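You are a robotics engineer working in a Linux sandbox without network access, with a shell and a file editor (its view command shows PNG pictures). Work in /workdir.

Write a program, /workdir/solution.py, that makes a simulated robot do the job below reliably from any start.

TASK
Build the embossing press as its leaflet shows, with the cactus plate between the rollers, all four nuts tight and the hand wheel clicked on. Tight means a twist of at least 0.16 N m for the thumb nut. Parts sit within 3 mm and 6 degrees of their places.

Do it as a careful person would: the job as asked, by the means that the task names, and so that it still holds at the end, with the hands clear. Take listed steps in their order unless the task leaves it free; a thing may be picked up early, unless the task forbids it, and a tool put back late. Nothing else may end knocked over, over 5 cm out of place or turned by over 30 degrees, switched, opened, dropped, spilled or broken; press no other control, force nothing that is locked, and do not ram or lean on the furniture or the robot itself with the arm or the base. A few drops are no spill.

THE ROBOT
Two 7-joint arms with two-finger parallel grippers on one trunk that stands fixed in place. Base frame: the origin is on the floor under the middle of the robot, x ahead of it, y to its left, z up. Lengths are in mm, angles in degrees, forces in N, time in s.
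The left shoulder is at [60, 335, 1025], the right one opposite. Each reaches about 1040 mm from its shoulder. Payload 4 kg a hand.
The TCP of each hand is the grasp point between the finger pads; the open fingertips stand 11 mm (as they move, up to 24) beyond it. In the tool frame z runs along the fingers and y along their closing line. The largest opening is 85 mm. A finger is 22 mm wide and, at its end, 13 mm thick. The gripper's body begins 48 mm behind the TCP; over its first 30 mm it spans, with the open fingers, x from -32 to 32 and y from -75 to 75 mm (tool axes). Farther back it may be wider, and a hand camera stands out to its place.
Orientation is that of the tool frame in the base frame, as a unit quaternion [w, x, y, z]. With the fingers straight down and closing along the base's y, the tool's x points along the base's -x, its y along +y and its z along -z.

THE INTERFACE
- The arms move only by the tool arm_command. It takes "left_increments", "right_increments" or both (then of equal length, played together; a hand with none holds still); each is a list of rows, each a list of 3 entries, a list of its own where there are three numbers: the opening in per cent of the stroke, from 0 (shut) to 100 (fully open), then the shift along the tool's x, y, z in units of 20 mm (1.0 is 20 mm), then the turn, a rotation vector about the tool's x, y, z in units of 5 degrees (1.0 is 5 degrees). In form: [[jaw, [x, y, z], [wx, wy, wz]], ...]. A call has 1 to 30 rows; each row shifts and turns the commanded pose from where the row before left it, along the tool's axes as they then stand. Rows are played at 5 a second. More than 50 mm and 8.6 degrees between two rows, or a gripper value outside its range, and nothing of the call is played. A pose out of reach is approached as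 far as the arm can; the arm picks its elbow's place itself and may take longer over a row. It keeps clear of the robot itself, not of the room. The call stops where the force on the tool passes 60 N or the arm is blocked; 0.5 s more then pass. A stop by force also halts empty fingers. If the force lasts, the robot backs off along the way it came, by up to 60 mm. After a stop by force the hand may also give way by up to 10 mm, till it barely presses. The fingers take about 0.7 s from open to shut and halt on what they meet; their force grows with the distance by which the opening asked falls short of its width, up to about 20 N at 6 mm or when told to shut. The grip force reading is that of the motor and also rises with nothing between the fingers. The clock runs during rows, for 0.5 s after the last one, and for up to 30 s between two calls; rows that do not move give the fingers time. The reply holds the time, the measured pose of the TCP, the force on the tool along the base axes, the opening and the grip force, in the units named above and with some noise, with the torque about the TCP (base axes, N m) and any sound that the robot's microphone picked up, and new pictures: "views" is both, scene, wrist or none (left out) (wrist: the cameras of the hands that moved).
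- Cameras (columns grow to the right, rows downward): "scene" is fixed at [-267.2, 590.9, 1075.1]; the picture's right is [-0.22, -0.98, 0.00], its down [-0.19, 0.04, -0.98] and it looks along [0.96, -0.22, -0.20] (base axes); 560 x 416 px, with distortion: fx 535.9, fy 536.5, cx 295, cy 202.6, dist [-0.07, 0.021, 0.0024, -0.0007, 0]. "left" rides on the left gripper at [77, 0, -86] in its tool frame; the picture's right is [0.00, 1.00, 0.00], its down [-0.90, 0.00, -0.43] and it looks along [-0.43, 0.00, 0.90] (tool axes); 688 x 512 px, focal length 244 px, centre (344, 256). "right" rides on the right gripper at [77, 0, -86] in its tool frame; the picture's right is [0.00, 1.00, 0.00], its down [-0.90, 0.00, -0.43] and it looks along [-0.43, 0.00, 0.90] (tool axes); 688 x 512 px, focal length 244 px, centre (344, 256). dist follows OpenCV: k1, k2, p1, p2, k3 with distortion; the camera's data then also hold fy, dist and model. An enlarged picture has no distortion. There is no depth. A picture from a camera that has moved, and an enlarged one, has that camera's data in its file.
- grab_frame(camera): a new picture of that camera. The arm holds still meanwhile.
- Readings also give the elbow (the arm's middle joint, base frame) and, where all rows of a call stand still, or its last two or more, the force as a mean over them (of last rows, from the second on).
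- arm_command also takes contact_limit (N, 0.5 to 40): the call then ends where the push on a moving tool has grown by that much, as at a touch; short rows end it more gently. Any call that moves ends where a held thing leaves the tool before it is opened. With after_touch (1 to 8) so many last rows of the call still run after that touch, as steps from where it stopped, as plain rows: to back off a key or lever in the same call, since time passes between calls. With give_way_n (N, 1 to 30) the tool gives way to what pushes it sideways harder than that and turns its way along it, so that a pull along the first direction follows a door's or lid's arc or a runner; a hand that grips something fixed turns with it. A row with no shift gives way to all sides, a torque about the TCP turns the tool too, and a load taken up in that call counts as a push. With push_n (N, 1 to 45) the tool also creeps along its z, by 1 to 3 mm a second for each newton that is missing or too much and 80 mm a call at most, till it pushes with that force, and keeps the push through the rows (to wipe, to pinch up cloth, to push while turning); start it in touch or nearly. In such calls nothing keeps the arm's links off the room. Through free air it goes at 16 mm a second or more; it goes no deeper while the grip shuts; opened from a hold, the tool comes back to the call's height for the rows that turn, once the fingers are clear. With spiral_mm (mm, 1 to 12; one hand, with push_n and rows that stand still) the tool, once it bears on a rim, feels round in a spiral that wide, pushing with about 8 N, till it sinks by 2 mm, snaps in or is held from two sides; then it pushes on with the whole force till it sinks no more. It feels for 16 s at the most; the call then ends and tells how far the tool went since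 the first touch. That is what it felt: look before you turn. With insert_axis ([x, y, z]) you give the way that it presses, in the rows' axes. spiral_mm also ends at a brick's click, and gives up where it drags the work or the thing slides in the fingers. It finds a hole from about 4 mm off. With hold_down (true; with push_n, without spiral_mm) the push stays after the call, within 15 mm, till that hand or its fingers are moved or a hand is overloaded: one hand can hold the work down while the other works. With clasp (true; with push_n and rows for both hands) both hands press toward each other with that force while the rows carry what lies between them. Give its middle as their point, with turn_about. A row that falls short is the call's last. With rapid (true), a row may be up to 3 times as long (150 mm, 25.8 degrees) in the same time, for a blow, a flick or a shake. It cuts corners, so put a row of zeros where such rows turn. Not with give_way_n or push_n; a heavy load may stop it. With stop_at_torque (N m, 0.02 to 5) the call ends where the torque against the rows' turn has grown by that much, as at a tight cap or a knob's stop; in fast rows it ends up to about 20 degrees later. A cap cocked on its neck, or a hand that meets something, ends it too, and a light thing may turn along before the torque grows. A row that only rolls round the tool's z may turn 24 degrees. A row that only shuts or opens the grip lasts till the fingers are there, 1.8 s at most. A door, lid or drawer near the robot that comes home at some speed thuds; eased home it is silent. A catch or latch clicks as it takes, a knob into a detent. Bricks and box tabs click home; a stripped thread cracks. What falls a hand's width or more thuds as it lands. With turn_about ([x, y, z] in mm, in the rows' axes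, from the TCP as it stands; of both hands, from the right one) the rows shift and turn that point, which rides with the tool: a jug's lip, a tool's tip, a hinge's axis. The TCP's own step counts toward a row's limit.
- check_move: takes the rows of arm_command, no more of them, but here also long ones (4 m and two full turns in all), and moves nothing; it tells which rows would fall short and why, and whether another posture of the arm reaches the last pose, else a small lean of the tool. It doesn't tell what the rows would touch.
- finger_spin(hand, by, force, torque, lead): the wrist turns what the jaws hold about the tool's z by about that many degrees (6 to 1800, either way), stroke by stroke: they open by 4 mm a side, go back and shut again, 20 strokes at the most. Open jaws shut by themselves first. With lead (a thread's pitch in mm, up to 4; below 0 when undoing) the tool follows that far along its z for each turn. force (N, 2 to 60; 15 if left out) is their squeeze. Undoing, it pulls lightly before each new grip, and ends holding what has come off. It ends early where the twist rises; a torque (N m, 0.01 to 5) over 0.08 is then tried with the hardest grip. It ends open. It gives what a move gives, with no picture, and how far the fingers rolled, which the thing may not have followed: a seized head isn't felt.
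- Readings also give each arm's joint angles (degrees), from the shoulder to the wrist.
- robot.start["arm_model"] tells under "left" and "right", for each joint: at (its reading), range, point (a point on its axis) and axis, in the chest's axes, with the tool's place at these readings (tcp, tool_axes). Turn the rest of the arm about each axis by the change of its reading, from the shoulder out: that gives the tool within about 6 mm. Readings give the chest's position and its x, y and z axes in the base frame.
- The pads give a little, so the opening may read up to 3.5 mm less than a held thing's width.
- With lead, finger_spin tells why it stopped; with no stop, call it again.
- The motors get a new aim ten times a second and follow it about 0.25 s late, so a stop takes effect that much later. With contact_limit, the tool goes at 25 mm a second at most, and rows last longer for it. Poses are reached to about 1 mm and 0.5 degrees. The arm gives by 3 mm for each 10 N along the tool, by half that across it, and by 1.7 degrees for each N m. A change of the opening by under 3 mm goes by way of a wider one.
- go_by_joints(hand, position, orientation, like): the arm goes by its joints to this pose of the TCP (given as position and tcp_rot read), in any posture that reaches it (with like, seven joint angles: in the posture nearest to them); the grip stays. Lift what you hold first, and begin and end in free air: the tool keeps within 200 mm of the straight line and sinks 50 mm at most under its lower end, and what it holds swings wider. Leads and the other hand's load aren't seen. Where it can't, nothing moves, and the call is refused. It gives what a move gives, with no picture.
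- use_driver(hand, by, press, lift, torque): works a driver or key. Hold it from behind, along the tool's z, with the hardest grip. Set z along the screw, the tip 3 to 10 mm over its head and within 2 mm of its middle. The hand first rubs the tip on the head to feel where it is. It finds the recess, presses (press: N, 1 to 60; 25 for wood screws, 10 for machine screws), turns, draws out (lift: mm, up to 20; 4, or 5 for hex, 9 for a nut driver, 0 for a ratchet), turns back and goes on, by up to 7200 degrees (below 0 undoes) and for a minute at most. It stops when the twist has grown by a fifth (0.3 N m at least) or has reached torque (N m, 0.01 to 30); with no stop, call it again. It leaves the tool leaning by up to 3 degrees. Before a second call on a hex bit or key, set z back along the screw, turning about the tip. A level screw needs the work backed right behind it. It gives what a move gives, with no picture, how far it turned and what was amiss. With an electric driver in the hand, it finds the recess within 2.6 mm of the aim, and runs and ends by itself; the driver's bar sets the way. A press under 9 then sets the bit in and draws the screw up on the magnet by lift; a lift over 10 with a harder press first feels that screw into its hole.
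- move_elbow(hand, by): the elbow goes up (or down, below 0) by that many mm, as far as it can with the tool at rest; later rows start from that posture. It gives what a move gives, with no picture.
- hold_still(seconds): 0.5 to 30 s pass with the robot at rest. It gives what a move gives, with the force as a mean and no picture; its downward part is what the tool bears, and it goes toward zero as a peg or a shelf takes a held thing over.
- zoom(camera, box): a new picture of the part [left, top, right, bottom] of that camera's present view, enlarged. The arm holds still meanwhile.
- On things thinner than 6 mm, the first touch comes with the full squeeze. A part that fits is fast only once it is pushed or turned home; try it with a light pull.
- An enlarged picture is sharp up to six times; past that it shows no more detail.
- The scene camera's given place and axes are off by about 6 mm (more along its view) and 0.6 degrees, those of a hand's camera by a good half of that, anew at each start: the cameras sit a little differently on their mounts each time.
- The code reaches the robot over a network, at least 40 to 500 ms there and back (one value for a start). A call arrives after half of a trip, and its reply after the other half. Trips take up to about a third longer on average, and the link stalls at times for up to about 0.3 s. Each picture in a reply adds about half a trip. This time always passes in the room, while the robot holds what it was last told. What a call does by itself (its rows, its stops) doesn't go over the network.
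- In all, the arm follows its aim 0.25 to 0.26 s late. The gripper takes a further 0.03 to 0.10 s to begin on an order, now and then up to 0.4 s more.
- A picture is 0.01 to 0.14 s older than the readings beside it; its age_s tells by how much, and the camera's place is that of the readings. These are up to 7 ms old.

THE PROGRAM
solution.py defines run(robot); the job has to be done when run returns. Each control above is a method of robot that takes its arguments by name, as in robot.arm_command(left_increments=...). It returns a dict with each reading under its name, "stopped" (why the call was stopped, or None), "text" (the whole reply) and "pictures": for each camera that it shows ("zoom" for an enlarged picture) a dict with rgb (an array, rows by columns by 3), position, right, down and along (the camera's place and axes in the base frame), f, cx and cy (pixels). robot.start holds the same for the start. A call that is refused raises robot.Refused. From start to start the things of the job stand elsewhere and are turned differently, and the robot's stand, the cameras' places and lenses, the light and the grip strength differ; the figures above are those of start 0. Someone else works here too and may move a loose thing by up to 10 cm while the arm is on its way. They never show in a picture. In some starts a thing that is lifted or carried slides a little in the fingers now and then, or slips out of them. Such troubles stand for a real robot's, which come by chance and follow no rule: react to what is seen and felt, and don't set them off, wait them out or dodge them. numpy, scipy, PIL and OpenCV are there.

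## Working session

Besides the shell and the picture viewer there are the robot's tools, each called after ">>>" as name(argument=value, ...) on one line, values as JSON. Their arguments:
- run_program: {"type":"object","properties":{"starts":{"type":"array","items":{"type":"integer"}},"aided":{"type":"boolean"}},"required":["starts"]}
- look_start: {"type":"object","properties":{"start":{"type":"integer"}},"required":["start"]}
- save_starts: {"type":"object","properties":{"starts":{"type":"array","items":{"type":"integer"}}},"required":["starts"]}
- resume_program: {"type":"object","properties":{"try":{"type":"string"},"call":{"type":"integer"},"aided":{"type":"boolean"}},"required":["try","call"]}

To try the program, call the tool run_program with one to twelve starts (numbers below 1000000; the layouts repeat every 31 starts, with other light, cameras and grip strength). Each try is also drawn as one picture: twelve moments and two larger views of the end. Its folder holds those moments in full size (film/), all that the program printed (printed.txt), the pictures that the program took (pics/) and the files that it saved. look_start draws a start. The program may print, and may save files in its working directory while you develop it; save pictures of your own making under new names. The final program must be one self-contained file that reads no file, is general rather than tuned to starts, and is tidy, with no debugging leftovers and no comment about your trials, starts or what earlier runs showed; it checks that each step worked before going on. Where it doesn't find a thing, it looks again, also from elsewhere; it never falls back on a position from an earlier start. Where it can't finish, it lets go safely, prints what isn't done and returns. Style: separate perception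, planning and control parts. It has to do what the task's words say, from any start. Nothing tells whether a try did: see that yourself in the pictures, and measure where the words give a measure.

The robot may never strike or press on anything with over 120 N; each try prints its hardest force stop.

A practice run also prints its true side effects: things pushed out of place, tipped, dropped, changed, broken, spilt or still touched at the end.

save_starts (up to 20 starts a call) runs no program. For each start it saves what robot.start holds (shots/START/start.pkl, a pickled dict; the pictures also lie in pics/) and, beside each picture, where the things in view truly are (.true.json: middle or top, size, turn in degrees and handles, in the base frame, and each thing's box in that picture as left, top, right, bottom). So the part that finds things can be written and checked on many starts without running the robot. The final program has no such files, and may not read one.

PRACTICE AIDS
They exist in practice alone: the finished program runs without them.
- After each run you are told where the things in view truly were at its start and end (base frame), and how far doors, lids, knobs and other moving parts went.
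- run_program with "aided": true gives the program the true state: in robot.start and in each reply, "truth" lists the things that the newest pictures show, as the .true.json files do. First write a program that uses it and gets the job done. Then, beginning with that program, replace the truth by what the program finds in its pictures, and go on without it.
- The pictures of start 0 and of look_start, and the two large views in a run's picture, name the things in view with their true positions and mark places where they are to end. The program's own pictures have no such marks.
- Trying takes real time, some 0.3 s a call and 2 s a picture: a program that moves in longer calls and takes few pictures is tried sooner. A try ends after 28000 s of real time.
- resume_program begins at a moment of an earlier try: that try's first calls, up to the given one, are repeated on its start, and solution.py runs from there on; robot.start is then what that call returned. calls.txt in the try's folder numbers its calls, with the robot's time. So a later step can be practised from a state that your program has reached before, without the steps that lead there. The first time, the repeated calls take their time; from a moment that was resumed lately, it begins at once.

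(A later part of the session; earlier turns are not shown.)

```bash
cd /workdir; cat src/70_job.py
```

```text
# ======================================================================================
# Control: handling the parts
# ======================================================================================

DRAG_PUSH = 4


class Handler:
    """Takes things up, carries them and lays them down."""

    def __init__(self, lookout):
        self.lookout, self.scene = lookout, lookout.scene

    def carry(self, arm, goal):
        if not arm.travel(goal, self.lookout.obstacles()):
            raise Trouble(f"the {arm.side} arm finds no clear way")

    def reach(self, thing, transfer):
        """Brings the open fingers round a thing, by a last look from just over it. Gives its pose in the tool's axes."""
        arm, stance, kind = transfer.arm, transfer.take, thing.kind
        self.lookout.engage(arm)
        self.carry(arm, stance.tool @ shift(z=-APPROACH))
        seen = self.scene.recheck(thing, arm.zoom(around(thing, 15)))
        note("hover", show(seen.place), seen.support, seen.count, difference(seen.place, thing.place))
        if seen.support < 0.55 * thing.score:
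            raise Trouble(f"the {kind.name} is no longer where it was")
        planned = kind.nearest(seen.place, thing.place) @ inverse(thing.place) @ stance.tool
        spare = height_over_bench(planned, hand_boxes(transfer.width)) - BENCH_GAP
        tool = moved(planned, -spare * Z) if spare < 1 else planned
        arm.opening, arm.way_out = stance.opening, tool @ shift(z=-APPROACH)
        arm.play([arm.way_out] * 2 + [arm.way_out @ shift(z=8)])
        entry = tool @ shift(z=stance.lead)
        if not arm.move(entry, 4, contact_limit=6) and (inverse(arm.measured) @ entry)[2, 3] > 2.5:
            raise Trouble(f"the fingers met something on their way to the {kind.name}")
        if stance.lead:
            arm.shut_at_depth(transfer.width)
        return inverse(tool) @ planned @ transfer.hold

    def take(self, thing, transfer):
        arm, kind = transfer.arm, thing.kind
        arm.misses.append(transfer.take.tool)
        hold = self.reach(thing, transfer)
        arm.set_fingers(transfer.width - 10)
        if arm.gap > transfer.width - 4.5:
            arm.set_fingers(0)
        arm.load = Load(kind, hold, transfer.width, transfer.leave.opening)
        if not arm.holding:
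            arm.load = None
            arm.set_fingers(transfer.take.opening)
            raise Trouble(f"the fingers didn't close on the {kind.name}")
        self.scene.things.remove(thing)
        arm.way_out = moved(arm.aim, transfer.lift)
        if not arm.move(arm.way_out, 6):
            raise Trouble(f"the {kind.name} didn't come up")
        arm.way_out = None
        arm.misses.pop()

    def check_hold(self, arm, slack, points=np.zeros((0, 3))):
        """Finds how the held thing sits in the hand, by a view that also takes in the points.

        Gives the view, or None if the thing doesn't sit as it should.
        """
        load = arm.load
        if not arm.holding:
            raise Trouble(f"the {load.kind.name} has left the hand")
        view = arm.zoom(np.vstack([around(Thing(load.kind, arm.aim @ load.hold), 12), points]))
        tool = view.pose @ inverse(arm.mount)
        found = find_in_hand(load.kind.shape, tool, load.hold, view, slack, self.scene.solids())
        note("in hand", show(inverse(tool @ load.hold) @ found.place), found.support, found.count)
        if found.support < 0.35 and found.count > 20:
            return None
        load.hold = inverse(tool) @ load.kind.nearest(found.place, tool @ load.hold)
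        return view

    def require_hold(self, arm, slack, points=np.zeros((0, 3))):
        view = self.check_hold(arm, slack, points)
        if view is None:
            raise Trouble(f"the {arm.load.kind.name} doesn't sit in the hand as it should")
        return view

    def let_go(self, arm):
        opening, arm.load = arm.load.opening, None
        arm.set_fingers(opening)
        arm.way_out = arm.aim @ shift(z=-APPROACH)
        self.withdraw(arm)

    def withdraw(self, arm):
        """Takes the hand back the way it came in."""
        way_out, arm.way_out = arm.way_out, None
        if way_out is not None:
            arm.move(way_out, 8)
        if not arm.load and arm.opening < FULL_GAP:
            arm.set_fingers(FULL_GAP)

    def lay(self, arm, place):
        """Lowers the held thing to a place on the bench till it touches, and lets go."""
        kind = arm.load.kind
        self.carry(arm, moved(place, LIFT * Z) @ inverse(arm.load.hold))
        self.check_hold(arm, CARRIED)
        arm.way_out, tool = arm.aim, place @ inverse(arm.load.hold)
        near, beyond = moved(tool, 5 * Z), moved(tool, -3 * Z)
        arm.play(interpolate(arm.aim, near, 5) + interpolate(near, beyond, 1.5), contact_limit=3)
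        if not arm.holding:
            raise Trouble(f"the {kind.name} has left the hand")
        self.scene.things.append(Thing(kind, kind.settled(place), Scene.GOOD, 1.0))
        self.let_go(arm)

    def relay(self, thing, transfer):
        """Moves a thing to another place on the bench."""
        note("STAGING", thing.kind.name, transfer.arm.side, show(inverse(transfer.hold)), show(transfer.take.tool), show(transfer.leave.tool), transfer.take.opening, transfer.cost)
        self.take(thing, transfer)
        self.check_hold(transfer.arm, JUST_TAKEN)
        self.lay(transfer.arm, transfer.place)

    def drag(self, thing, drag):
        """Draws a thing along the bench under the shut fingertips."""
        arm = drag.arm
        note("DRAG", thing.kind.name, arm.side, show(drag.tool), drag.way)
        self.lookout.engage(arm)
        arm.set_fingers(0)
        self.carry(arm, moved(drag.tool, LIFT * Z))
        arm.way_out, near = arm.aim, moved(drag.tool, 7 * Z)
        arm.play(interpolate(arm.aim, near, 5) + interpolate(near, moved(near, -11 * Z), 1), contact_limit=3)
        start = arm.aim
        if start[2, 3] < near[2, 3]:
            arm.move(moved(start, drag.way), 3, push_n=DRAG_PUSH, insert_axis=(-Z @ start[:3, :3]).tolist())
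            note("dragged", arm.measured[:3, 3] - start[:3, 3], arm.force)
            thing.place = moved(thing.place, (arm.measured - start)[:3, 3] * [1, 1, 0])
        arm.aim, arm.way_out = arm.measured, moved(arm.measured, LIFT * Z)
        self.withdraw(arm)


# ======================================================================================
# Control: fitting a part into the press
# ======================================================================================

NUT_PITCH = 1.0
NUT_TORQUE = 0.3
NUT_THREAD = 5.5
WHEEL_PUSH = 14


class Fitter:
    """Takes a step's part up, brings it home and makes it fast."""

    def __init__(self, handler):
        self.handler, self.scene = handler, handler.scene

    def align(self, arm, step, seat):
        """Brings the held part in line with its seat, by pictures that show both it and the frame."""
        load, goal = arm.load, moved(seat, -step.standoff * step.way)
        for _ in range(3):
            view = self.handler.require_hold(arm, CARRIED, PRESS_TOP)
            offset = self.scene.press_offset(view, [(step.kind.shape, arm.aim @ load.hold)])
            arm.aim = between(arm.aim, inverse(offset) @ arm.aim, 0.9)
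            distance, degrees = difference(arm.aim @ load.hold, goal)
            if not arm.move(goal @ inverse(load.hold), 5, contact_limit=6):
                raise Trouble(f"the {step.kind.name} met something before its seat")
            if distance < 3.5 and degrees < 2.5:
                return

    @staticmethod
    def to_go(arm, step):
        """How far the held part is from its seat, along its way in."""
        return (step.seat - arm.measured @ arm.load.hold)[:3, 3] @ step.way

    def insert(self, arm, step, seat):
        """Moves the aligned part in till it bears on something, and feels for the way in if that is too early."""
        home, poses = seat @ inverse(arm.load.hold), [arm.aim]
        for distance, stride in ((step.entry + 2, 5), (max(step.entry - 5, 3), 2), (3, 5), (-2.5, 1.5)):
            if distance < (home - poses[-1])[:3, 3] @ step.way:
                poses += interpolate(poses[-1], moved(home, -distance * step.way), stride)
        arm.play(poses[1:], contact_limit=6)
        note("inserted", self.to_go(arm, step), show(inverse(home) @ arm.measured), arm.force)
        if self.to_go(arm, step) > {NUT: NUT_THREAD + 1.5, WHEEL: 9}.get(step.kind, 2.5) and arm.holding:
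            arm.feel_in(step.way, 2.5 if step.kind is WHEEL else 4)
            note("spiralled", self.to_go(arm, step), show(inverse(home) @ arm.measured), arm.force)

    def is_home(self, arm, step):
        self.handler.require_hold(arm, CARRIED, PRESS_TOP)
        note("to go", self.to_go(arm, step))
        return self.to_go(arm, step) < 3

    @staticmethod
    def run_down(arm, travel):
        """Turns a nut down its stud till it takes the torque; tells whether it did so after about that travel."""
        rolled, due = 0, 360 * travel / NUT_PITCH
        for _ in range(6):
            rolled += arm.spin(by=1800, torque=NUT_TORQUE, lead=NUT_PITCH)
            if "twist" in arm.stopped:
                rolled += arm.spin(by=60, torque=NUT_TORQUE, lead=NUT_PITCH)
                note("spun", rolled, due)
                if "twist" in arm.stopped or rolled > 0.9 * due:
                    return rolled > 0.5 * due
        return False

    def screw_on(self, arm, step):
        """Screws the held nut tight. If it doesn't take its thread, it is turned back and stays in the hand."""
        if not self.is_home(arm, replace(step, seat=moved(step.seat, NUT_THREAD * Z))):
            return False
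        if self.run_down(arm, NUT_THREAD):
            return True
        arm.spin(by=-900, lead=-NUT_PITCH)
        arm.set_fingers(0)
        return False

    def tighten(self, step, nut, transfer):
        """Goes on with a nut that has been let go part of the way down its stud."""
        self.handler.reach(nut, transfer)
        if self.run_down(transfer.arm, nut.position[2] - step.seat[2, 3] - 1.5):
            self.scene.things.remove(nut)
            self.scene.seated[step] = Thing(NUT, step.seat)
        self.handler.withdraw(transfer.arm)

    def click_on(self, arm, step):
        """Pushes the wheel on till its catch is heard to snap."""
        if "snap" not in arm.sounds and arm.holding and self.to_go(arm, step) < 11:
            arm.move(moved(arm.aim, (self.to_go(arm, step) + 4) * step.way), 0.8, contact_limit=WHEEL_PUSH)
        note("pushed", self.to_go(arm, step), arm.sounds)
        return "snap" in arm.sounds and self.is_home(arm, step)

    def install(self, step, thing, transfer):
        """Takes a part up, puts it in its seat and lets go; tells whether a look from there shows it seated."""
        arm, handler = transfer.arm, self.handler
        finish = {NUT: self.screw_on, WHEEL: self.click_on}.get(step.kind, self.is_home)
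        note("TRANSFER", arm.side, show(inverse(transfer.hold)), show(transfer.take.tool), show(transfer.leave.tool), transfer.lift, transfer.take.opening, transfer.leave.opening, transfer.cost)
        handler.take(thing, transfer)
        handler.require_hold(arm, JUST_TAKEN)
        handler.carry(arm, moved(transfer.place, -step.standoff * step.way) @ inverse(arm.load.hold))
        for _ in range(3):
            self.align(arm, step, transfer.place)
            arm.way_out, arm.sounds = arm.aim, ""
            self.insert(arm, step, transfer.place)
            if finish(arm, step):
                handler.let_go(arm)
                self.scene.seated[step] = part = Thing(step.kind, step.seat)
                return self.scene.shows_seated(step, [arm.zoom(np.vstack([around(part, 5), PRESS_TOP]))])
            handler.withdraw(arm)
        raise Trouble(f"the {step.kind.name} doesn't go in")

    def slide_home(self, thing, transfer):
        """Slides a part that has shifted in the press back to its seat."""
        arm = transfer.arm
        home = transfer.place @ inverse(self.handler.reach(thing, transfer))
        arm.set_fingers(0)
        arm.move(moved(home, (arm.aim - home)[2, 3] * Z), 1.0, contact_limit=12)
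        arm.set_fingers(transfer.leave.opening)
        self.handler.withdraw(arm)


# ======================================================================================
# Control: the job
# ======================================================================================

class Builder:
    """Works through the leaflet's steps, and sorts out what goes wrong on the way."""

    ATTEMPTS = 20

    def __init__(self, robot):
        self.lookout = Lookout(robot)
        self.scene, self.arms = self.lookout.scene, self.lookout.arms
        self.planner = Planner(self.scene, self.arms)
        self.handler = Handler(self.lookout)
        self.fitter = Fitter(self.handler)
        self.unconfirmed = set()

    def trace(self, step):
        """Looks for a part that wasn't seen in its seat. If it is found lying elsewhere, it is to be fitted again."""
        part = self.scene.seated.pop(step)
        note("DOUBT", step.name)
        for _ in range(3):
            stray = self.lookout.hunt(step.kind, part.position)
            stray = stray and self.lookout.inspect(stray)
            in_seat = stray and stray.is_at(step.seat, 4, 7)
            if stray and stray.score > Scene.GOOD and not in_seat:
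                return
            self.scene.things = [thing for thing in self.scene.things if thing is not stray]
            if in_seat or not self.lookout.missing_from_press([step]):
                break
        else:
            self.unconfirmed.add(step)
        self.scene.seated[step] = part

    def audit(self, steps):
        """Checks that the steps' parts are in their seats."""
        self.unconfirmed -= set(steps)
        for step in self.lookout.missing_from_press(steps):
            self.trace(step)

    def free_hand(self, arm):
        """Ends a move that went wrong: what is still held is laid down, and what has dropped is looked for."""
        load, point = arm.load, arm.measured[:3, 3]
        if load and not arm.holding:
            arm.load, arm.opening = None, load.opening
        self.handler.withdraw(arm)
        if arm.load:
            stance = self.planner.put_down(arm)
            if stance is None:
                raise Trouble(f"there is no place to lay the {load.kind.name}")
            load.opening = stance.opening
            self.handler.lay(arm, stance.tool @ load.hold)
        elif load:
            self.lookout.hunt(load.kind, point)
            if length(point[:2]) < 220:
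                self.audit(list(self.scene.seated))

    def make_room(self, thing, others):
        """Moves the first of the other things that can be moved out of a thing's way; tells whether one could."""
        for other in others:
            other = other in self.scene.things and self.lookout.inspect(other)
            transfer = other and self.planner.aside(other, thing)
            if transfer:
                self.handler.relay(other, transfer)
                return True
        return False

    def draw_out(self, thing):
        """Drags a thing out of a tight place; tells whether there was a way to."""
        drag = self.planner.drag(thing)
        if drag:
            self.handler.drag(thing, drag)
        return bool(drag)

    def attempt(self, step):
        """Does the next thing that brings a step nearer."""
        kind = step.kind
        if min((thing.failures for thing in self.scene.all(kind)), default=3) in (3, 7):
            self.lookout.hunt(kind, self.arms[0].aim[:3, 3])
        if not self.scene.all(kind):
            raise Trouble(f"no {kind.name} can be found")
        wanted = self.planner.choose(kind)
        point = wanted.position.copy()
        thing = self.lookout.inspect(wanted)
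        if thing is None:
            self.lookout.hunt(kind, point)
            return
        thing.failures += 1
        if kind is NUT and thing.is_at(step.seat, NUT_THREAD + 2, 7) and thing.failures % 2:
            transfer = self.planner.spin(step, thing)
            if transfer:
                self.fitter.tighten(step, thing, transfer)
            return
        hindrance = self.planner.hindrance(thing)
        if hindrance and thing.failures < 5 and self.make_room(thing, [hindrance]) or thing not in self.scene.things:
            return
        if thing.failures % 4 == 0 and self.draw_out(thing):
            return
        transfer, to_seat = self.planner.toward_seat(step, thing)
        if to_seat:
            if not self.fitter.install(step, thing, transfer):
                self.audit([step])
        elif transfer:
            self.handler.relay(thing, transfer)
        elif not self.make_room(thing, self.planner.neighbours(thing)) and not self.draw_out(thing):
            raise Trouble(f"the {kind.name} can't be taken hold of")

    def centre_plate(self):
        """The plate lies loose between the rollers. It is slid back if the later steps have shifted it."""
        step = next(step for step in STEPS if step.kind is PLATE)
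        for _ in range(4):
            try:
                self.handler.withdraw(self.arms[0])
                plate = self.scene.measure_seated(step, self.lookout.press_views())
                if plate.is_at(step.seat, 1.8, 2):
                    return
                transfer = self.planner.slide(step, plate)
                if transfer:
                    self.fitter.slide_home(plate, transfer)
            except Trouble as trouble:
                print(f"{step.name}: {trouble}")
        self.unconfirmed.add(step)

    def open_steps(self):
        return [step for step in STEPS if step not in self.scene.seated]

    def work(self):
        """Goes on till every part is seated or a step has used up its attempts."""
        attempts = collections.Counter()
        while self.open_steps() and attempts[step := self.open_steps()[0]] < self.ATTEMPTS:
            attempts[step] += 1
            note("STEP", step.name, dump(self))
            try:
                for arm in self.arms:
                    self.free_hand(arm)
                if step is self.open_steps()[0]:
                    self.attempt(step)
                if not self.open_steps():
                    self.audit(STEPS)
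            except Trouble as trouble:
                print(f"{step.name}: {trouble}")

    def stand_down(self):
        """Empties the hands and takes them away from the bench."""
        for action, arm in itertools.product((self.free_hand, self.free_hand, self.lookout.park), self.arms):
            try:
                action(arm)
            except Trouble as trouble:
                print(trouble)

    def build(self):
        try:
            self.lookout.find_press()
            self.lookout.survey()
        except Trouble as trouble:
            print(trouble)
        else:
            self.work()
            if not self.open_steps():
                self.centre_plate()
            self.stand_down()

    def report(self):
        for step in STEPS:
            if step not in self.scene.seated:
                print(f"Not done: {step.name}")
            elif step in self.unconfirmed:
                print(f"Fitted, but not seen in its seat: {step.name}")
        if not self.open_steps() and not self.unconfirmed:
            print("The press is built.")


def run(robot):
    builder = Builder(robot)
    builder.build()
    builder.report()
```

```bash
cd /workdir; cat src/50_grips.py
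```

```text
# ======================================================================================
# Planning: grips and transfers
# ======================================================================================

APPROACH = 42.0
BENCH_GAP = 0.5
FIRM_AREA = 55


@dataclass
class Grips:
    """All grips on a kind of thing: the tool's pose in the thing's axes, the width held, a cost, whether
    the pads cover enough of it to push it home, and which grip is the shallowest from the same way."""
    tools: np.ndarray
    widths: np.ndarray
    costs: np.ndarray
    firm: np.ndarray
    shallowest: np.ndarray


def approaches(kind, pinch):
    """Yields the distinct ways to come at a pair of faces, as the tool's axes at a point between them."""
    axis, met = np.eye(3)[pinch.axis], set()
    half_turns = [same for same in kind.symmetries if np.allclose(same @ same, np.eye(4))
                  and np.allclose(abs(same), np.eye(4))]
    for degrees, sign, offset in itertools.product(np.arange(0, 360, 7.5), SIGNS, pinch.offsets):
        fingers = rotation(degrees * axis) @ np.roll(axis, 1)
        way = pose(offset, np.array([np.cross(sign * axis, fingers), sign * axis, fingers]).T)
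        key = min(tuple((same @ way).round(3).flat) for same in half_turns)
        if key not in met:
            met.add(key)
            yield way


@functools.cache
def grips_on(kind):
    """A grip costs more the less of the faces the pads cover and the farther they are from the middle."""
    found = []
    for pinch in kind.pinches:
        face = np.array(list(itertools.product(*[np.arange(low + 0.5, high) if high > low else [0.0]
                                                 for low, high in pinch.spans])))
        ample = min(len(face), 22 * min(high - low for low, high in pinch.spans if high > low), 330)
        for way in approaches(kind, pinch):
            across, _, along = apply(inverse(way), face).T
            body = apply(inverse(way), kind.shape.cloud)
            deepest = body[abs(body[:, 0]) < 34, 2].min() + fingertip(pinch.width) + 44
            first = len(found)
            for bite in np.arange(pinch.least_bite, min(deepest, 12.5)):
                pad = (abs(across) < 11) & (along < bite) & (along > bite - 36)
                if pad.sum() >= 16 and (pad & (abs(across) < 9) & (along < bite - 1.5)).sum() >= 8:
                    firm = pad.sum() >= min(FIRM_AREA, 0.6 * ample)
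                    cost = (12 * max(0, np.log(ample / pad.sum())) + 0.5 * abs(face[pad].mean(0) @ way[:3, 0])
                            + 0.05 * abs(bite - 5) + 15 * (pinch is not kind.pinches[0]) + 15 * (not firm))
                    found.append((way @ shift(z=bite - fingertip(pinch.width)), pinch.width, cost, firm, first))
    return Grips(*(np.array(column) for column in zip(*found)))


def clear_of_bench(tools, widths):
    """For a stack of tool poses, whether the hand stays above the bench while it holds these widths and lets go."""
    clear = np.zeros(len(tools), bool)
    for width in set(widths):
        own = widths == width
        for boxes, gap in ((hand_boxes(width)[:10], BENCH_GAP), (hand_boxes(width)[10:], 8),
                           (hand_boxes(min(width + 9, FULL_GAP))[:10], BENCH_GAP)):
            own[own] = height_over_bench(tools[own], boxes) > gap
        clear |= own
    return clear


@dataclass
class Stance:
    """A hand at a thing: the tool's pose, the opening with which it comes or goes, and a cost.

    The open hand goes in farther by the lead, where its fingertips have to be at their full depth early.
    """
    tool: np.ndarray
    opening: float
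    cost: float
    lead: float = 0.0


class Stances:
    """For each grip on a thing at a place, how well an arm can stand there with it.

    The hand takes the thing up from there along the way out, or leaves it there after bringing it in.
    A thing that lies askew to the place, to be turned by the shutting fingers, is given as points.
    """

    def __init__(self, arm, kind, place, obstacles, way_out=LIFT * Z, allowed=True, grips=None, spinning=False, askew=None):
        self.arm, self.grips, self.way_out = arm, grips or grips_on(kind), way_out
        self.spinning, self.askew = spinning, askew is not None and Obstacles([askew])
        self.places = kind.squared(place) @ kind.symmetries
        self.obstacles = obstacles.near(place[:3, 3], 330)
        self.known, self.open_ways = {}, {}
        downward = -self.grips.tools[:, :3, 2] @ self.places[:, 2, :3].T
        grips, places = np.nonzero((downward > (0.998 if spinning else 0.42)) & np.reshape(allowed, (-1, 1)))
        tools = self.places[places] @ self.grips.tools[grips]
        clear = clear_of_bench(tools, self.grips.widths[grips])
        tools, grips, places = tools[clear], grips[clear], places[clear]
        self.above_bench = np.isin(np.arange(len(downward)), grips)
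        posture = Posture(arm.shoulder, tools)
        spare = np.min([posture.spare, Posture(arm.shoulder, pose(way_out) @ tools).spare,
                        Posture(arm.shoulder, tools @ shift(z=-APPROACH)).spare + 2], 0)
        cost = (0.5 * angle(tools[:, :3, 2], -Z) + 1.5 * np.maximum(0, 8 - spare)
                + abs(posture.roll) / (6 if spinning else 40))
        for miss in arm.misses:
            nearness = np.exp(-np.square(tools[:, :3, 3] - miss[:3, 3]).sum(1) / 25 ** 2)
            cost += 30 * nearness * (abs(tools[:, :3, 1] @ miss[:3, 1]) > 0.97)
        self.costs = np.full(downward.shape, np.inf)
        self.costs[grips, places] = np.where(spare > 0, cost, np.inf)
        self.least = self.costs.min(1)

    def room(self, stance, width, limit):
        """The least clearance of the hand at the thing, on its way out with it and on its way without."""
        tool, opening = stance.tool, stance.opening
        checks = [(tool @ shift(z=stance.lead), opening), (tool, width)]
        checks += [(tool @ shift(z=-APPROACH * share), opening) for share in (0.3, 0.65, 1)]
        checks += [(moved(tool, self.way_out * share), width) for share in (0.3, 0.65, 1)]
        checks += [(tool @ turn(Z, a), opening) for a in range(30, 360, 30) if self.spinning]
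        for place, gap in checks:
            limit = self.obstacles.clearance(place, hand_boxes(gap), limit)
            if limit < 1:
                break
        return limit

    def straddling(self, tool, width, cost):
        """The narrowest stance, if any, in which the askew thing passes between the pads.

        The more of their width bears on it, the better they turn it. Between opposite corners it would jam.
        """
        points = apply(inverse(tool), self.askew.points)
        points = points[(points[:, 2] < fingertip(width) - 2) & (abs(points[:, 0]) < 11)]
        across, sideways, _ = points.T
        if len(points) and np.ptp(across) > 7 and np.ptp(sideways) > width - 3:
            corners = points[sideways > sideways.max() - 0.5].mean(0) - points[sideways < sideways.min() + 0.5].mean(0)
            if corners[1] > width + 2 and angle(corners, Y) < 12:
                return []
            for opening in np.minimum(width + np.array([12, 20, 28, 40, 52, 64]), FULL_GAP):
                lead, boxes = fingertip(width) - fingertip(opening), hand_boxes(opening)
                entry = tool @ shift(z=lead)
                if self.askew.clearance(entry, boxes, 3) >= 3 and height_over_bench(entry, boxes) > 0:
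                    return [Stance(tool, opening, cost + 26 - np.ptp(across), lead)]
        return []

    def stance(self, tool, width, cost):
        """The stance at a tool pose with the opening that serves best, or None if the hand has no room."""
        square = [Stance(tool, min(width + spare, FULL_GAP), cost + penalty) for spare, penalty in ((9, 4), (16, 0))]
        found = []
        for stance in self.straddling(tool, width, cost) if self.askew else square:
            room = self.room(stance, width, 5.0)
            if room < 1 or arm_room(self.arm, Posture(self.arm.shoulder, tool).joints) < 15:
                break
            found.append(replace(stance, cost=stance.cost + 3 * (5 - room)))
        return cheapest(found)

    def is_open(self, grip, k):
        """Whether the hand has room for the shallowest grip that comes the same way as this one."""
        grip = self.grips.shallowest[grip]
        if (grip, k) not in self.open_ways:
            boxes = hand_boxes(min(self.grips.widths[grip] + 9, FULL_GAP))
            self.open_ways[grip, k] = self.obstacles.clearance(self.places[k] @ self.grips.tools[grip], boxes, 1) > 0
        return self.open_ways[grip, k]

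    def best(self, grip):
        """The best clear stance with one of the grips, or None."""
        if grip not in self.known:
            found = None
            for k in self.costs[grip].argsort()[:14]:
                if self.costs[grip, k] < (found.cost if found else np.inf) and self.is_open(grip, k):
                    tool = self.places[k] @ self.grips.tools[grip]
                    found = cheapest([found, self.stance(tool, self.grips.widths[grip], self.costs[grip, k])])
            self.known[grip] = found
        return self.known[grip]

    def usable(self, allowed, most=80):
        """Which of the allowed grips have a clear stance, as far as the cheapest ones go."""
        usable, costs = np.zeros(len(self.least), bool), np.where(allowed, self.grips.costs + self.least, np.inf)
        for grip in costs.argsort()[:1500]:
            if usable.sum() == most or np.isinf(costs[grip]):
                break
            usable[grip] = self.best(grip) is not None
        return usable


def cheapest(options):
    return min(filter(None, options), key=lambda option: option.cost, default=None)


@dataclass
class Transfer:
    """How an arm takes a thing from one place to another. hold is the thing's pose in the tool's axes."""
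    arm: object
    hold: np.ndarray
    width: float
    take: Stance
    lift: np.ndarray
    leave: Stance
    firm: bool
    cost: float

    @property
    def place(self):
        return self.leave.tool @ self.hold


def plan_transfer(takes, leaves, bound=np.inf):
    """The best transfer by a grip that serves at both places and costs less than the bound, or None."""
    grips, best = takes.grips, None
    least = grips.costs + takes.least + leaves.least
    for tried, grip in enumerate(least.argsort()[:900]):
        if least[grip] >= bound - 2 or best and tried > 120:
            break
        take = takes.best(grip)
        leave = take and leaves.best(grip)
        if leave and grips.costs[grip] + take.cost + leave.cost < bound:
            bound = grips.costs[grip] + take.cost + leave.cost
            best = Transfer(takes.arm, inverse(grips.tools[grip]), grips.widths[grip], take, takes.way_out, leave,
                            grips.firm[grip], bound)
    return best


@dataclass
class Load:
    """A thing in the hand: its pose in the tool's axes, the width held and the opening that frees it."""
    kind: Kind
    hold: np.ndarray
    width: float
    opening: float

    @property
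    def grips(self):
        return Grips(inverse(self.hold)[None], np.array([self.width]), np.zeros(1), np.ones(1, bool), np.zeros(1, int))


def places_on(spot, kind, up, obstacles):
    """Poses in which a thing lies on a spot with one of its axes up, and clear of other things."""
    for degrees in range(0, 360, 360 if kind.round_axis is not None and kind.round_axis @ up else 30):
        axes = rotation(degrees * Z) @ upright(up)
        place = pose(spot - kind.lowest(pose(axes=axes)) * Z, axes)
        if obstacles.clearance(place, [held_box(kind, np.eye(4))], 3) > 2:
            yield place


@dataclass
class Drag:
    """How an arm sets its shut fingertips on a thing, at a pose of the tool, and draws it along a way."""
    arm: object
    tool: np.ndarray
    way: np.ndarray
    cost: float


@functools.cache
def touches():
    """Tool poses in which the shut fingertips bear on a level face at the origin."""
    leans = [0 * Z] + [tilt * level(a) for tilt in (15, 30, 45) for a in range(0, 360, 30)]
    axes = np.array([rotation(lean) @ pointing(-Z, level(a)) for lean in leans for a in range(0, 360, 30)])
    tips = np.clip(-4 * axes[:, 2], -1, 1) * (11, 8, 0) + fingertip(0) * Z
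    return pose(-np.einsum("ijk,ik->ij", axes, tips), axes)


def open_ways(thing, obstacles):
    """The level moves that a thing can make over the bench without meeting more than it already touches."""
    def room(way):
        return obstacles.clearance(moved(thing.place, way), [held_box(thing.kind, np.eye(4))], 3)

    enough = room(0 * Z) - 1
    for direction in map(level, range(0, 360, 15)):
        for distance in range(10, 100, 10):
            x, y, _ = thing.position + distance * direction
            if room(distance * direction) < enough or y < BENCH_FRONT + 40 or x < min(thing.position[0], -380):
                break
            if distance % 30 == 0:
                yield distance * direction


def drawing_touches(thing, way):
    """Tool poses that bear on a thing at its middle, or at a point that leads along a way."""
    tools, cloud = [], thing.cloud
    for point in apply(thing.place, thing.kind.pinches[0].offsets):
        ahead = (point - thing.position) * [1, 1, 0]
        if length(ahead) < 5 or angle(unit(ahead), unit(way)) < 50:
            point[2] = cloud[np.linalg.norm((cloud - point)[:, :2], axis=1) < 7, 2].max()
            tools.append(pose(point) @ touches())
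    return np.vstack(tools)


def plan_drag(arm, tools, way, obstacles):
    """The best drag along a way from one of the tool poses, or None."""
    def room(tool):
        checks = [(moved(tool, share * way), 0) for share in (0, 0.33, 0.67, 1)]
        checks += [(moved(tool, LIFT * Z), 0), (moved(tool, way + LIFT * Z), FULL_GAP)]
        return min(obstacles.clearance(place, hand_boxes(gap), 6) for place, gap in checks)

    postures = [Posture(arm.shoulder, pose(offset) @ tools) for offset in (0 * Z, LIFT * Z, way, way + LIFT * Z)]
    spare = np.min([posture.spare for posture in postures], 0)
    costs = 0.5 * angle(tools[:, :3, 2], -Z) + 1.5 * np.maximum(0, 8 - spare) + abs(postures[0].roll) / 40
    usable = np.nonzero((spare > 0) & (height_over_bench(tools, hand_boxes(0)) > 2))[0]
    for k in usable[costs[usable].argsort()][:600]:
        if obstacles.clearance(tools[k], hand_boxes(0), 3) > 2 and room(tools[k]) > 2:
            if min(arm_room(arm, posture.joints[k]) for posture in postures) > 15:
                return Drag(arm, tools[k], way, costs[k])
    return None


class Planner:
    """Chooses which thing is to be moved next for a step, and how. The first of the arms builds the press."""

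    # Where the fingers would meet the bench before the thing does, it is let go so far above it.
    CLEARANCES = (0, 4, 9)
    # Where a thing can't be gripped squarely, the fingers shut on it rolled and turned by one of these.
    SKEWS = [(roll, yaw) for rolls in ((0, 8, -8), (14, -14), (21, -21)) for size in (0, 15, 30, 45)
             for roll in rolls for yaw in sorted({size, -size})][1:]

    def __init__(self, scene, arms):
        self.scene, self.arms = scene, arms

    def obstacles(self, without=()):
        return Obstacles(self.scene.clouds(without))

    def choose(self, kind):
        """The loose thing of a kind that is to be tried first."""
        return min(self.scene.all(kind), key=lambda thing: (
            1000 * thing.failures + self.arms[0].distance(thing.position) - 300 * thing.score))

    def hindrance(self, thing):
        """The topmost of the loose parts that lie on a thing, or else one that lies on the press, or None."""
        others = self.scene.loose_parts(but=thing)
        above = [other for other in others if other.lies_on(thing)]
        above = above or [other for other in others if (abs(other.position[:2]) < (90, 55)).all() and other.score > Scene.GOOD]
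        return max(above, key=lambda other: other.position[2], default=None)

    def neighbours(self, thing):
        """The loose parts that may be in the way of a hand at the thing, the nearest first."""
        def gap(other):
            return np.linalg.norm(other.cloud - thing.position, axis=1).min() - thing.kind.radius

        return sorted((other for other in self.scene.loose_parts(but=thing) if gap(other) < 25), key=gap)

    def spots(self, thing, away_from=None):
        """Free spots for a thing, the handiest first."""
        def cost(spot):
            point, room = spot
            main, other = (arm.distance(point) for arm in self.arms)
            crowding = 5 * max(0, 150 - length(point - away_from.position)) if away_from else 0
            return (2 * max(0, thing.kind.radius + 30 - room) + max(0, main - 660) + 0.3 * max(0, other - 800)
                    + max(0, BENCH_FRONT + 110 - point[1]) + 0.05 * length(point - thing.position) + crowding)

        spots = self.scene.free_spots(min(thing.kind.radius, 45) + 4, [thing])
        return [point for point, _ in sorted(spots, key=cost)[:6]]

    def takes(self, thing):
        """Yields the arms' stances at a thing: the square ones, then those for each of the skews that changes it."""
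        obstacles, lift = self.obstacles([thing]), lift_for(thing, Obstacles(self.scene.solid_clouds([thing])))
        yield [Stances(arm, thing.kind, thing.place, obstacles, lift) for arm in self.arms]
        lengthwise = thing.place[:3, np.ptp(thing.kind.shape.corners, axis=0).argmax()]
        for roll, yaw in self.SKEWS:
            place = pose(thing.position, rotation(yaw * Z) @ rotation(roll * lengthwise) @ thing.place[:3, :3])
            levelled = Thing(thing.kind, place).face[2] > thing.face[2]
            if not thing.is_at(place, 1, 4) and (not roll or levelled or thing.kind is CAP_BAR and abs(roll) < 15):
                yield [Stances(arm, thing.kind, place, obstacles, lift, askew=thing.cloud) for arm in self.arms]

    def seats(self, step, thing):
        """The stances in which a step's part can be brought home."""
        grips, spinning = grips_on(step.kind), step.kind is NUT
        allowed = grips.widths == step.kind.pinches[0].width
        if spinning:
            allowed &= abs(grips.tools[:, :2, 3]).max(1) < 2
        return Stances(self.arms[0], step.kind, step.seat, self.obstacles([thing]), -step.standoff * step.way, allowed,
                       spinning=spinning)

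    def fitting(self, kind, up, clearance):
        """The grips with which a thing can be laid down with one of its axes up, as far as the bench goes."""
        nothing = Obstacles([])
        return Stances(self.arms[0], kind, next(places_on(clearance * Z, kind, up, nothing)), nothing).above_bench

    def staging(self, thing, takes, seats=None, away_from=None):
        """A transfer that lays a thing on a free spot, or None.

        Given stances at its seat, it is laid so that it can go on from there with a firm grip. Failing
        that, it is laid the right way up, or else on a side from which it can be set the right way up.
        """
        kind, obstacles, spots = thing.kind, self.obstacles([thing]), self.spots(thing, away_from)
        sides = dict.fromkeys(map(tuple, [up for up, _ in kind.rests] + list(kind.leans)))
        goals = [(Z, seats)] * bool(seats) + [(np.array(up), None) for up in sides]
        for (up, onward), clearance in itertools.product(goals, self.CLEARANCES):
            fitting, righting = self.fitting(kind, up, clearance), self.fitting(kind, Z, clearance)
            fitting &= (fitting & righting).any()
            usable = [(take, grips) for take in takes for grips in [take.usable(fitting)] if grips.any()]
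            if not usable:
                continue
            onward_grips = onward.usable(righting & onward.grips.firm) if onward else righting
            for spot in spots:
                best = None
                for (take, grips), place in itertools.product(usable, places_on(spot + clearance * Z, kind, up, obstacles)):
                    leaves = Stances(take.arm, kind, place, obstacles, allowed=grips)
                    transfer = plan_transfer(take, leaves, best.cost if best else np.inf)
                    if transfer:
                        retakes = Stances(self.arms[0], kind, kind.settled(place), obstacles, allowed=onward_grips)
                        then = plan_transfer(retakes, onward or retakes)
                        extra = then and then.cost / 2 + 20 * (take.arm is not self.arms[0])
                        best = cheapest([best, then and replace(transfer, cost=transfer.cost + extra)])
                if best:
                    return best
        return None

    def aside(self, thing, away_from):
        """A transfer that takes a thing out of another's way, or None."""
        return next(filter(None, (self.staging(thing, takes, away_from=away_from) for takes in self.takes(thing))), None)

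    def toward_seat(self, step, thing):
        """A transfer of a step's part and whether it ends in the seat, rather than on the bench; or None and False."""
        seats = self.seats(step, thing)
        for k, takes in enumerate(self.takes(thing)):
            direct = plan_transfer(takes[0], seats) if k == 0 else None
            staging = None if direct and direct.firm else self.staging(thing, takes, seats)
            if staging or direct:
                return staging or direct, not staging
        return None, False

    def drag(self, thing):
        """A drag that brings a thing to where it is easy to take hold of, or up onto what it leans on; or None."""
        def effort(way):
            takes = [Stances(arm, thing.kind, moved(thing.place, way), obstacles) for arm in self.arms]
            return 0.2 * length(way) + min((take.grips.costs[grip] + take.best(grip).cost for take in takes
                                            for grip in np.nonzero(take.usable(True, 5))[0]), default=np.inf)

        if thing.kind.lowest(thing.place) > 18:
            return None
        obstacles = self.obstacles([thing])
        rated = [(effort(way), way) for way in open_ways(thing, obstacles.near(thing.position, 250))]
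        ways = [way for cost, way in sorted(rated, key=lambda pair: pair[0]) if cost < np.inf]
        if angle(thing.face, Z) > 12:
            ways.append(-28 * unit(thing.face * [1, 1, 0]))
        drags = (cheapest(plan_drag(arm, drawing_touches(thing, way), way, obstacles) for arm in self.arms) for way in ways)
        return next(filter(None, drags), None)

    def slide(self, step, thing):
        """A transfer that slides a part, which is in the press but has shifted, back to its seat; or None."""
        arm, obstacles = self.arms[0], self.obstacles([thing])
        return plan_transfer(*(Stances(arm, step.kind, place, obstacles, 0 * Z) for place in (thing.place, step.seat)))

    def spin(self, step, nut):
        """A transfer that goes nowhere, for turning a nut that sits on its stud; or None."""
        stances = self.seats(replace(step, seat=nut.place), nut)
        return plan_transfer(stances, stances)

    def put_down(self, arm):
        """A stance in which an arm can lay what it holds on a free spot, or None."""
        load, obstacles = arm.load, self.obstacles()
        spots = self.spots(Thing(load.kind, arm.aim @ load.hold))
        for (up, _), clearance, spot in itertools.product(load.kind.rests, self.CLEARANCES, spots):
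            stance = cheapest(Stances(arm, load.kind, place, obstacles, grips=load.grips).best(0)
                              for place in places_on(spot + clearance * Z, load.kind, up, obstacles))
            if stance:
                return stance
        return None
```

```bash
cd /workdir; cat src/40_planning.py
```

```text
# ======================================================================================
# Planning: reach, clearance and paths
# ======================================================================================

UPPER_ARM, FOREARM, HAND = 421.0, 314.4, 309.5
JOINT_RADIUS = 62.0
LIFT = 30.0
WALLS = np.array([[-1, 0, 0, BENCH_RIGHT - 4], [0, -1, 0, BENCH_BACK - 4]])


def links(shoulder, joints):
    """The poses of the elbow, the wrist and the tool at these joint angles."""
    azimuth, lean, swivel, flex, twist, bend, roll = joints
    elbow = shoulder @ turn(Z, azimuth) @ turn(Y, lean) @ turn(Z, swivel) @ shift(z=UPPER_ARM)
    wrist = elbow @ turn(Y, flex) @ shift(z=FOREARM) @ turn(Z, twist)
    return elbow, wrist, wrist @ turn(Y, bend) @ shift(z=HAND) @ turn(Z, 180 + roll)


class Posture:
    """How an arm stands, elbow up, with its tool at a pose or at each of a stack of poses.

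    spare tells how far it is from its nearest limit; below 0 the pose is out of reach.
    """

    def __init__(self, shoulder, tool):
        tool = inverse(shoulder) @ tool
        fingers = tool[..., :3, 2]
        wrist = tool[..., :3, 3] - HAND * fingers
        stretch, azimuth = np.linalg.norm(wrist, axis=-1), heading(wrist)
        along = (UPPER_ARM ** 2 - FOREARM ** 2 + stretch ** 2) / (2 * stretch)
        lean = angle(wrist, Z) - np.degrees(np.arccos(np.minimum(along / UPPER_ARM, 1)))
        elbow = UPPER_ARM * (np.sin(np.radians(lean))[..., None] * level(azimuth) + np.cos(np.radians(lean))[..., None] * Z)
        forearm, sideways = unit(wrist - elbow), level(azimuth + 90)
        twist = arctan(dot(fingers, sideways), dot(fingers, np.cross(sideways, forearm)))
        bend = angle(forearm, fingers)
        self.roll = -arctan(dot(forearm, tool[..., :3, 1]), dot(forearm, tool[..., :3, 0]))
        self.joints = np.stack([azimuth, lean, 0 * lean, angle(elbow, forearm), twist, bend, self.roll], -1)
        self.spare = np.min([(729 - stretch) / 2.6, (stretch - 290) / 2, 111 - bend, bend - 20, 125 - abs(twist),
                             163 - abs(self.roll), 120 - abs(azimuth)], 0)


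class Obstacles:
    """What a hand has to keep clear of: the walls, and things given by points on their surfaces."""

    def __init__(self, clouds):
        points = np.vstack([np.zeros((0, 3)), *clouds])
        self.points = points[points[:, 2].argsort()]
        self.heights = self.points[:, 2].copy()

    def near(self, point, radius, above=-np.inf):
        return Obstacles([self.points[(np.linalg.norm(self.points - point, axis=1) < radius) & (self.heights > above)]])

    def clearance(self, tool, boxes, limit):
        """The least distance, up to a limit, from boxes given in the tool's axes to a thing or a wall."""
        places, halves = (np.array(column) for column in zip(*boxes))
        centres, axes = places[:, :3, 3], places[:, :3, :3]
        planes = np.vstack([WALLS, (0, 0, 1, 0)]) @ tool
        gaps = (planes[:, 3] + centres @ planes[:, :3].T - (abs(planes[:, :3] @ axes) * halves[:, None]).sum(2)).min(0)
        extents = (abs(axes) * halves[:, None]).sum(2) + limit
        local = apply(inverse(tool), self.points[self.heights.searchsorted(gaps[-1] - limit):])
        for k, (low, high) in enumerate(zip((centres - extents).min(0), (centres + extents).max(0))):
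            local = local[(local[:, k] > low) & (local[:, k] < high)]
        box, point = np.nonzero((abs(local - centres[:, None]) < extents[:, None]).all(2))
        beyond = abs(np.einsum("ij,ijk->ik", local[point] - centres[box], axes[box])) - halves[box]
        distances = np.linalg.norm(np.maximum(beyond, 0), axis=1) + np.minimum(beyond.max(1), 0)
        return float(min(gaps[:-1].min(), distances.min(initial=limit)))


def height_over_bench(tool, boxes):
    """How far the lowest of the boxes is above the bench, for a tool pose or a stack of them."""
    up = tool[..., 2, :3]
    return tool[..., 2, 3] + np.min([up @ place[:3, 3] - abs(up @ place[:3, :3]) @ half for place, half in boxes], 0)


def bones(shoulder, joints):
    """Points along an arm, from its shoulder to its tool."""
    points = [link[:3, 3] for link in (shoulder, *links(shoulder, joints))]
    return np.vstack([np.linspace(a, b, 6) for a, b in itertools.pairwise(points)])


def arm_room(arm, joints):
    """How clear an arm's elbow and wrist are of the walls, and its links of the trunk and the resting arm."""
    points = bones(arm.shoulder, joints)
    walls = (points[[5, 11]] @ WALLS[:, :3].T + WALLS[:, 3]).min() - JOINT_RADIUS
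    return min(walls, np.linalg.norm(points[:, None] - arm.beside, axis=2).min() - 2 * JOINT_RADIUS)


def held_box(kind, hold):
    """A box round a thing in the hand; hold is the thing's pose in the tool's axes."""
    low, high = kind.shape.corners.min(0), kind.shape.corners.max(0)
    return hold @ pose((low + high) / 2), (high - low) / 2


def lift_for(thing, obstacles):
    """The straight move that lifts a thing clear: upward, and aslant where something overhangs it."""
    def room(way):
        box = [held_box(thing.kind, np.eye(4))]
        return min(above.clearance(moved(thing.place, share * way), box, 4.0) for share in np.linspace(0.25, 1, 7))

    above = obstacles.near(thing.position, thing.kind.radius + 60, thing.position[2] + 3)
    ways = [LIFT * Z] + [LIFT * Z + aside * level(a) for aside in (7, 14, 24) for a in range(0, 360, 45)]
    return max(ways, key=lambda way: room(way) - 0.06 * length(way[:2]))


def hazard(points):
    """How much may come of a load's falling from points: more from high up, onto the press or near the bench's edge."""
    x, y, z = np.moveaxis(points, -1, 0)
    near_edge, over_press = ramp(y, BENCH_FRONT + 120, BENCH_FRONT + 20), ramp(abs(x), 120, 80) * ramp(abs(y), 70, 35)
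    return (1 + (np.maximum(z - 35, 0) / 25) ** 1.5) * (1 + 1.5 * near_edge + 2 * over_press)


@dataclass
class Stop:
    """A pose of the tool on a route, with the arm's joint angles there."""
    tool: np.ndarray
    joints: np.ndarray


class Routes:
    """Finds a clear way for an arm to a goal, as low as may be, as a list of poses for moves by the joints.

    Near an end that has less room than the margin, so much room is enough. A load is kept low over the bench.
    """

    MARGIN = 12.0
    OPEN_AIR = np.array([0, -70, 200])

    def __init__(self, arm, goal, obstacles):
        self.arm, self.shoulder, self.boxes, self.obstacles = arm, arm.shoulder, arm.boxes, obstacles
        self.ends = Stop(arm.aim, arm.joints), Stop(goal, Posture(arm.shoulder, goal).joints)
        self.brink = min(BENCH_FRONT + 40, arm.aim[1, 3] - 20, goal[1, 3] - 20) if arm.load else -np.inf
        self.needs = [self.room(end) - 1.5 for end in self.ends]

    def first(self):
        """The first clear way, or None."""
        goal, hand = self.ends[1].tool, hand_boxes(round(self.arm.gap))
        if min(height_over_bench(goal, hand), self.obstacles.clearance(goal, hand, 1)) < -2:
            return None
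        way = self.arm.load and self.safest() or self.plainest() or self.shortened(self.explored())
        return [stop.tool for stop in way[1:]] or None

    def stop(self, tool):
        posture = Posture(self.shoulder, tool)
        return Stop(tool, posture.joints) if posture.spare > -2 else None

    def room(self, stop):
        return min(self.obstacles.clearance(stop.tool, self.boxes, self.MARGIN + 3),
                   height_over_bench(stop.tool, self.boxes), arm_room(self.arm, stop.joints))

    def passable(self, a, b, tight=np.inf):
        """Whether the joints can swing evenly from one stop to the other. The ends are tight within a distance."""
        errors = [stop.tool[:3, 3] - links(self.shoulder, stop.joints)[2][:3, 3] for stop in (a, b)]
        count = int(max(abs(b.joints - a.joints).max() / 6, difference(a.tool, b.tool)[0] / 14)) + 2
        for share in sorted(np.arange(1, count + 1) / count, key=lambda share: round(share * count) % 4):
            joints = a.joints + share * (b.joints - a.joints)
            tool = moved(links(self.shoulder, joints)[2], errors[0] + share * (errors[1] - errors[0]))
            needs = [need for end, need in zip(self.ends, self.needs) if length((tool - end.tool)[:3, 3]) < tight]
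            sinks = tool[2, 3] < min(a.tool[2, 3], b.tool[2, 3]) - 45
            if sinks or tool[1, 3] < self.brink or self.room(Stop(tool, joints)) < min([self.MARGIN, *needs]):
                return False
        return True

    def lifted(self, tool, height):
        """The pose raised to a height, and drawn in as far as the arm's reach needs."""
        tool = moved(tool, max(0.0, height - tool[2, 3]) * Z)
        inward = unit((self.shoulder - tool)[:3, 3] * [1, 1, 0])
        return moved(tool, 2.8 * max(0.0, 2 - Posture(self.shoulder, tool).spare) * inward)

    def plain(self):
        """Yields the poses between the ends of the plain ways: straight, lifted, and along the bench's front."""
        start, goal = (end.tool for end in self.ends)
        yield []
        for height in min(start[2, 3], goal[2, 3]) + np.array([25, 50, 85, 130, 190, 260]):
            first, last = self.lifted(start, height), self.lifted(goal, height)
            yield from ([first], [last], [first, last])
            out, back = (pose((np.clip(tool[0, 3], -260, 120), -40, height), tool[:3, :3]) for tool in (start, goal))
            for middle in ([out], [back], [out, back]):
                yield from (middle, [first, *middle, last])

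    def plainest(self):
        for tight, tools in itertools.product((80, np.inf), self.plain()):
            stops = [self.stop(tool) for tool in tools if min(difference(tool, end.tool)[0] for end in self.ends) > 5]
            way = [self.ends[0], *stops, self.ends[1]]
            if all(stops) and all(self.passable(*leg, tight) for leg in itertools.pairwise(way)):
                return way
        return []

    def underside(self, tool):
        """The point below the load's middle that is level with its lowest point."""
        return np.r_[(tool @ self.arm.load.hold)[:2, 3], height_over_bench(tool, self.boxes[-1:])]

    def lattice(self):
        """The ends, and clear stops for a load over them and round the press."""
        start, goal = (end.tool for end in self.ends)
        first, last = self.underside(start), self.underside(goal)
        heights = {45, 70, 92, 110}
        points = itertools.product((-175, -110, last[0], 110, 175), (-85, last[1], 90), heights)
        tools = [moved(goal, point - last) for point in points] + [moved(start, (h - first[2]) * Z) for h in heights]
        return [*self.ends, *(stop for stop in map(self.stop, tools) if stop and self.room(stop) > self.MARGIN)]

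    def safest(self):
        """The way through the lattice with the least hazard to the load. Legs are checked as they are wanted."""
        stops = self.lattice()
        points = np.array([self.underside(stop.tool) for stop in stops])
        legs = np.linspace(points[:, None], points[None], 15)
        costs = 60 + hazard(legs).mean(0) * np.linalg.norm(legs[-1] - legs[0], axis=2)
        passable = functools.cache(lambda a, b: self.passable(stops[a], stops[b], 80))
        for _ in range(300):
            totals, following = dijkstra(costs.T, indices=1, return_predecessors=True)
            if np.isinf(totals[0]):
                break
            way = [0]
            while way[-1] != 1:
                way.append(following[way[-1]])
            blocked = next((leg for leg in itertools.pairwise(way) if not passable(*leg)), None)
            if blocked is None:
                return [stops[k] for k in way]
            costs[blocked] = np.inf
        return []

    def explored(self):
        """A way made of short steps that grow at random from both ends toward open air till two meet, if they do."""
        random = np.random.default_rng(0)
        trees = [[[end]] for end in self.ends]
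        for side in (0, 1) * 200:
            own, other = trees[side], trees[1 - side][-1]
            way = own[-1 - int(len(own) * random.random() ** 4)]
            tool = way[-1].tool
            step = 25 * unit(self.OPEN_AIR - tool[:3, 3]) + random.normal(0, 20, 3)
            stop = self.stop(pose(tool[:3, 3] + step, rotation(random.normal(0, 6, 3)) @ tool[:3, :3]))
            if stop and self.passable(way[-1], stop):
                own.append([*way, stop])
                if self.passable(stop, other[-1]):
                    return other + own[-1][::-1] if side else own[-1] + other[::-1]
        return []

    def shortened(self, way):
        if len(way) < 3:
            return way
        farthest = next((k for k in range(len(way) - 1, 1, -1) if self.passable(way[0], way[k], 250)), 1)
        return way[:1] + self.shortened(way[farthest:])


@functools.cache
def glances():
    """Directions from a camera to its target, each with tool axes that show the target above the fingers."""
    sights = [-Z] + [rotation(slant * level(a)) @ -Z for slant in (12, 24, 36, 48) for a in range(0, 360, 30)]
    turns = [CAMERA[:3, :3] @ rotation(bearing * Y) @ rotation(elevation * X)
             for elevation, bearing in ((28, 0), (20, 0), (12, 0), (15, 30), (15, -30))]
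    found = [(sight, pointing(sight, level(azimuth + 7)) @ rotation(90 * Z) @ camera.T)
             for sight in sights for azimuth in range(0, 360, 20) for camera in turns]
    return tuple(np.array(column) for column in zip(*found))


def viewpoints(arm, points, distance, obstacles, hidden, earlier=(), wish=None):
    """Yields tool poses from which the hand's camera sees the points, the most fitting first.

    hidden tells what share of the points things hide from an eye. The camera keeps away from the
    lines of sight of the earlier eyes. wish adds a cost for tool poses and their postures.
    """
    target = points.mean(0)
    sights, axes = glances()
    tools = pose(target - distance * sights - axes @ CAMERA[:3, 3], axes)
    cameras, posture = tools @ CAMERA, Posture(arm.shoulder, tools)
    right, down, depth = np.moveaxis((points - cameras[:, None, :3, 3]) @ cameras[:, :3, :3], 2, 0)
    lost = ((down > 0.09 * depth) | (down < -depth) | (abs(right) > 1.35 * depth)).mean(1)
    cost = (200 * lost + 0.6 * angle(sights, -Z) + 0.3 * angle(axes[:, :, 2], -Z) + 2 * np.maximum(0, 12 - posture.spare)
            + abs(posture.joints - arm.joints).max(1) / 5 + (wish(tools, posture) if wish else 0))
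    for eye in earlier:
        cost += 3 * np.maximum(0, 32 - angle(sights, unit(target - eye)))
    distinct, which = np.unique(sights, axis=0, return_inverse=True)
    cost += 150 * np.array([hidden(points, target - distance * sight) for sight in distinct])[which.ravel()]
    boxes = hand_boxes(FULL_GAP)
    usable = np.nonzero((posture.spare > 3) & (height_over_bench(tools, boxes) > 35))[0]
    for k in usable[cost[usable].argsort()][:600]:
        if arm_room(arm, posture.joints[k]) > 20 and obstacles.clearance(tools[k], boxes, 20) >= 20:
            yield tools[k]


def parking_poses(arm):
    """Poses that keep an idle arm out of the other's way, the most fitting first."""
    rated = []
    for azimuth in range(-70, 41, 10):
        direction = level(azimuth * arm.outward)
        tool = arm.shoulder @ pose(310 * direction + 60 * Z, pointing(-Z, direction))
        rated.append((-Obstacles([]).clearance(tool, hand_boxes(FULL_GAP), 110) - 0.2 * azimuth, azimuth, tool))
    return [tool for _, _, tool in sorted(rated)]


def rest_of_robot(other):
    """Points on the trunk and on the other arm at its rest."""
    trunk = apply(other.base, np.linspace((0, 0, 900), (0, 0, 1400), 8))
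    return np.vstack([trunk, bones(other.shoulder, Posture(other.shoulder, parking_poses(other)[0]).joints)])
```

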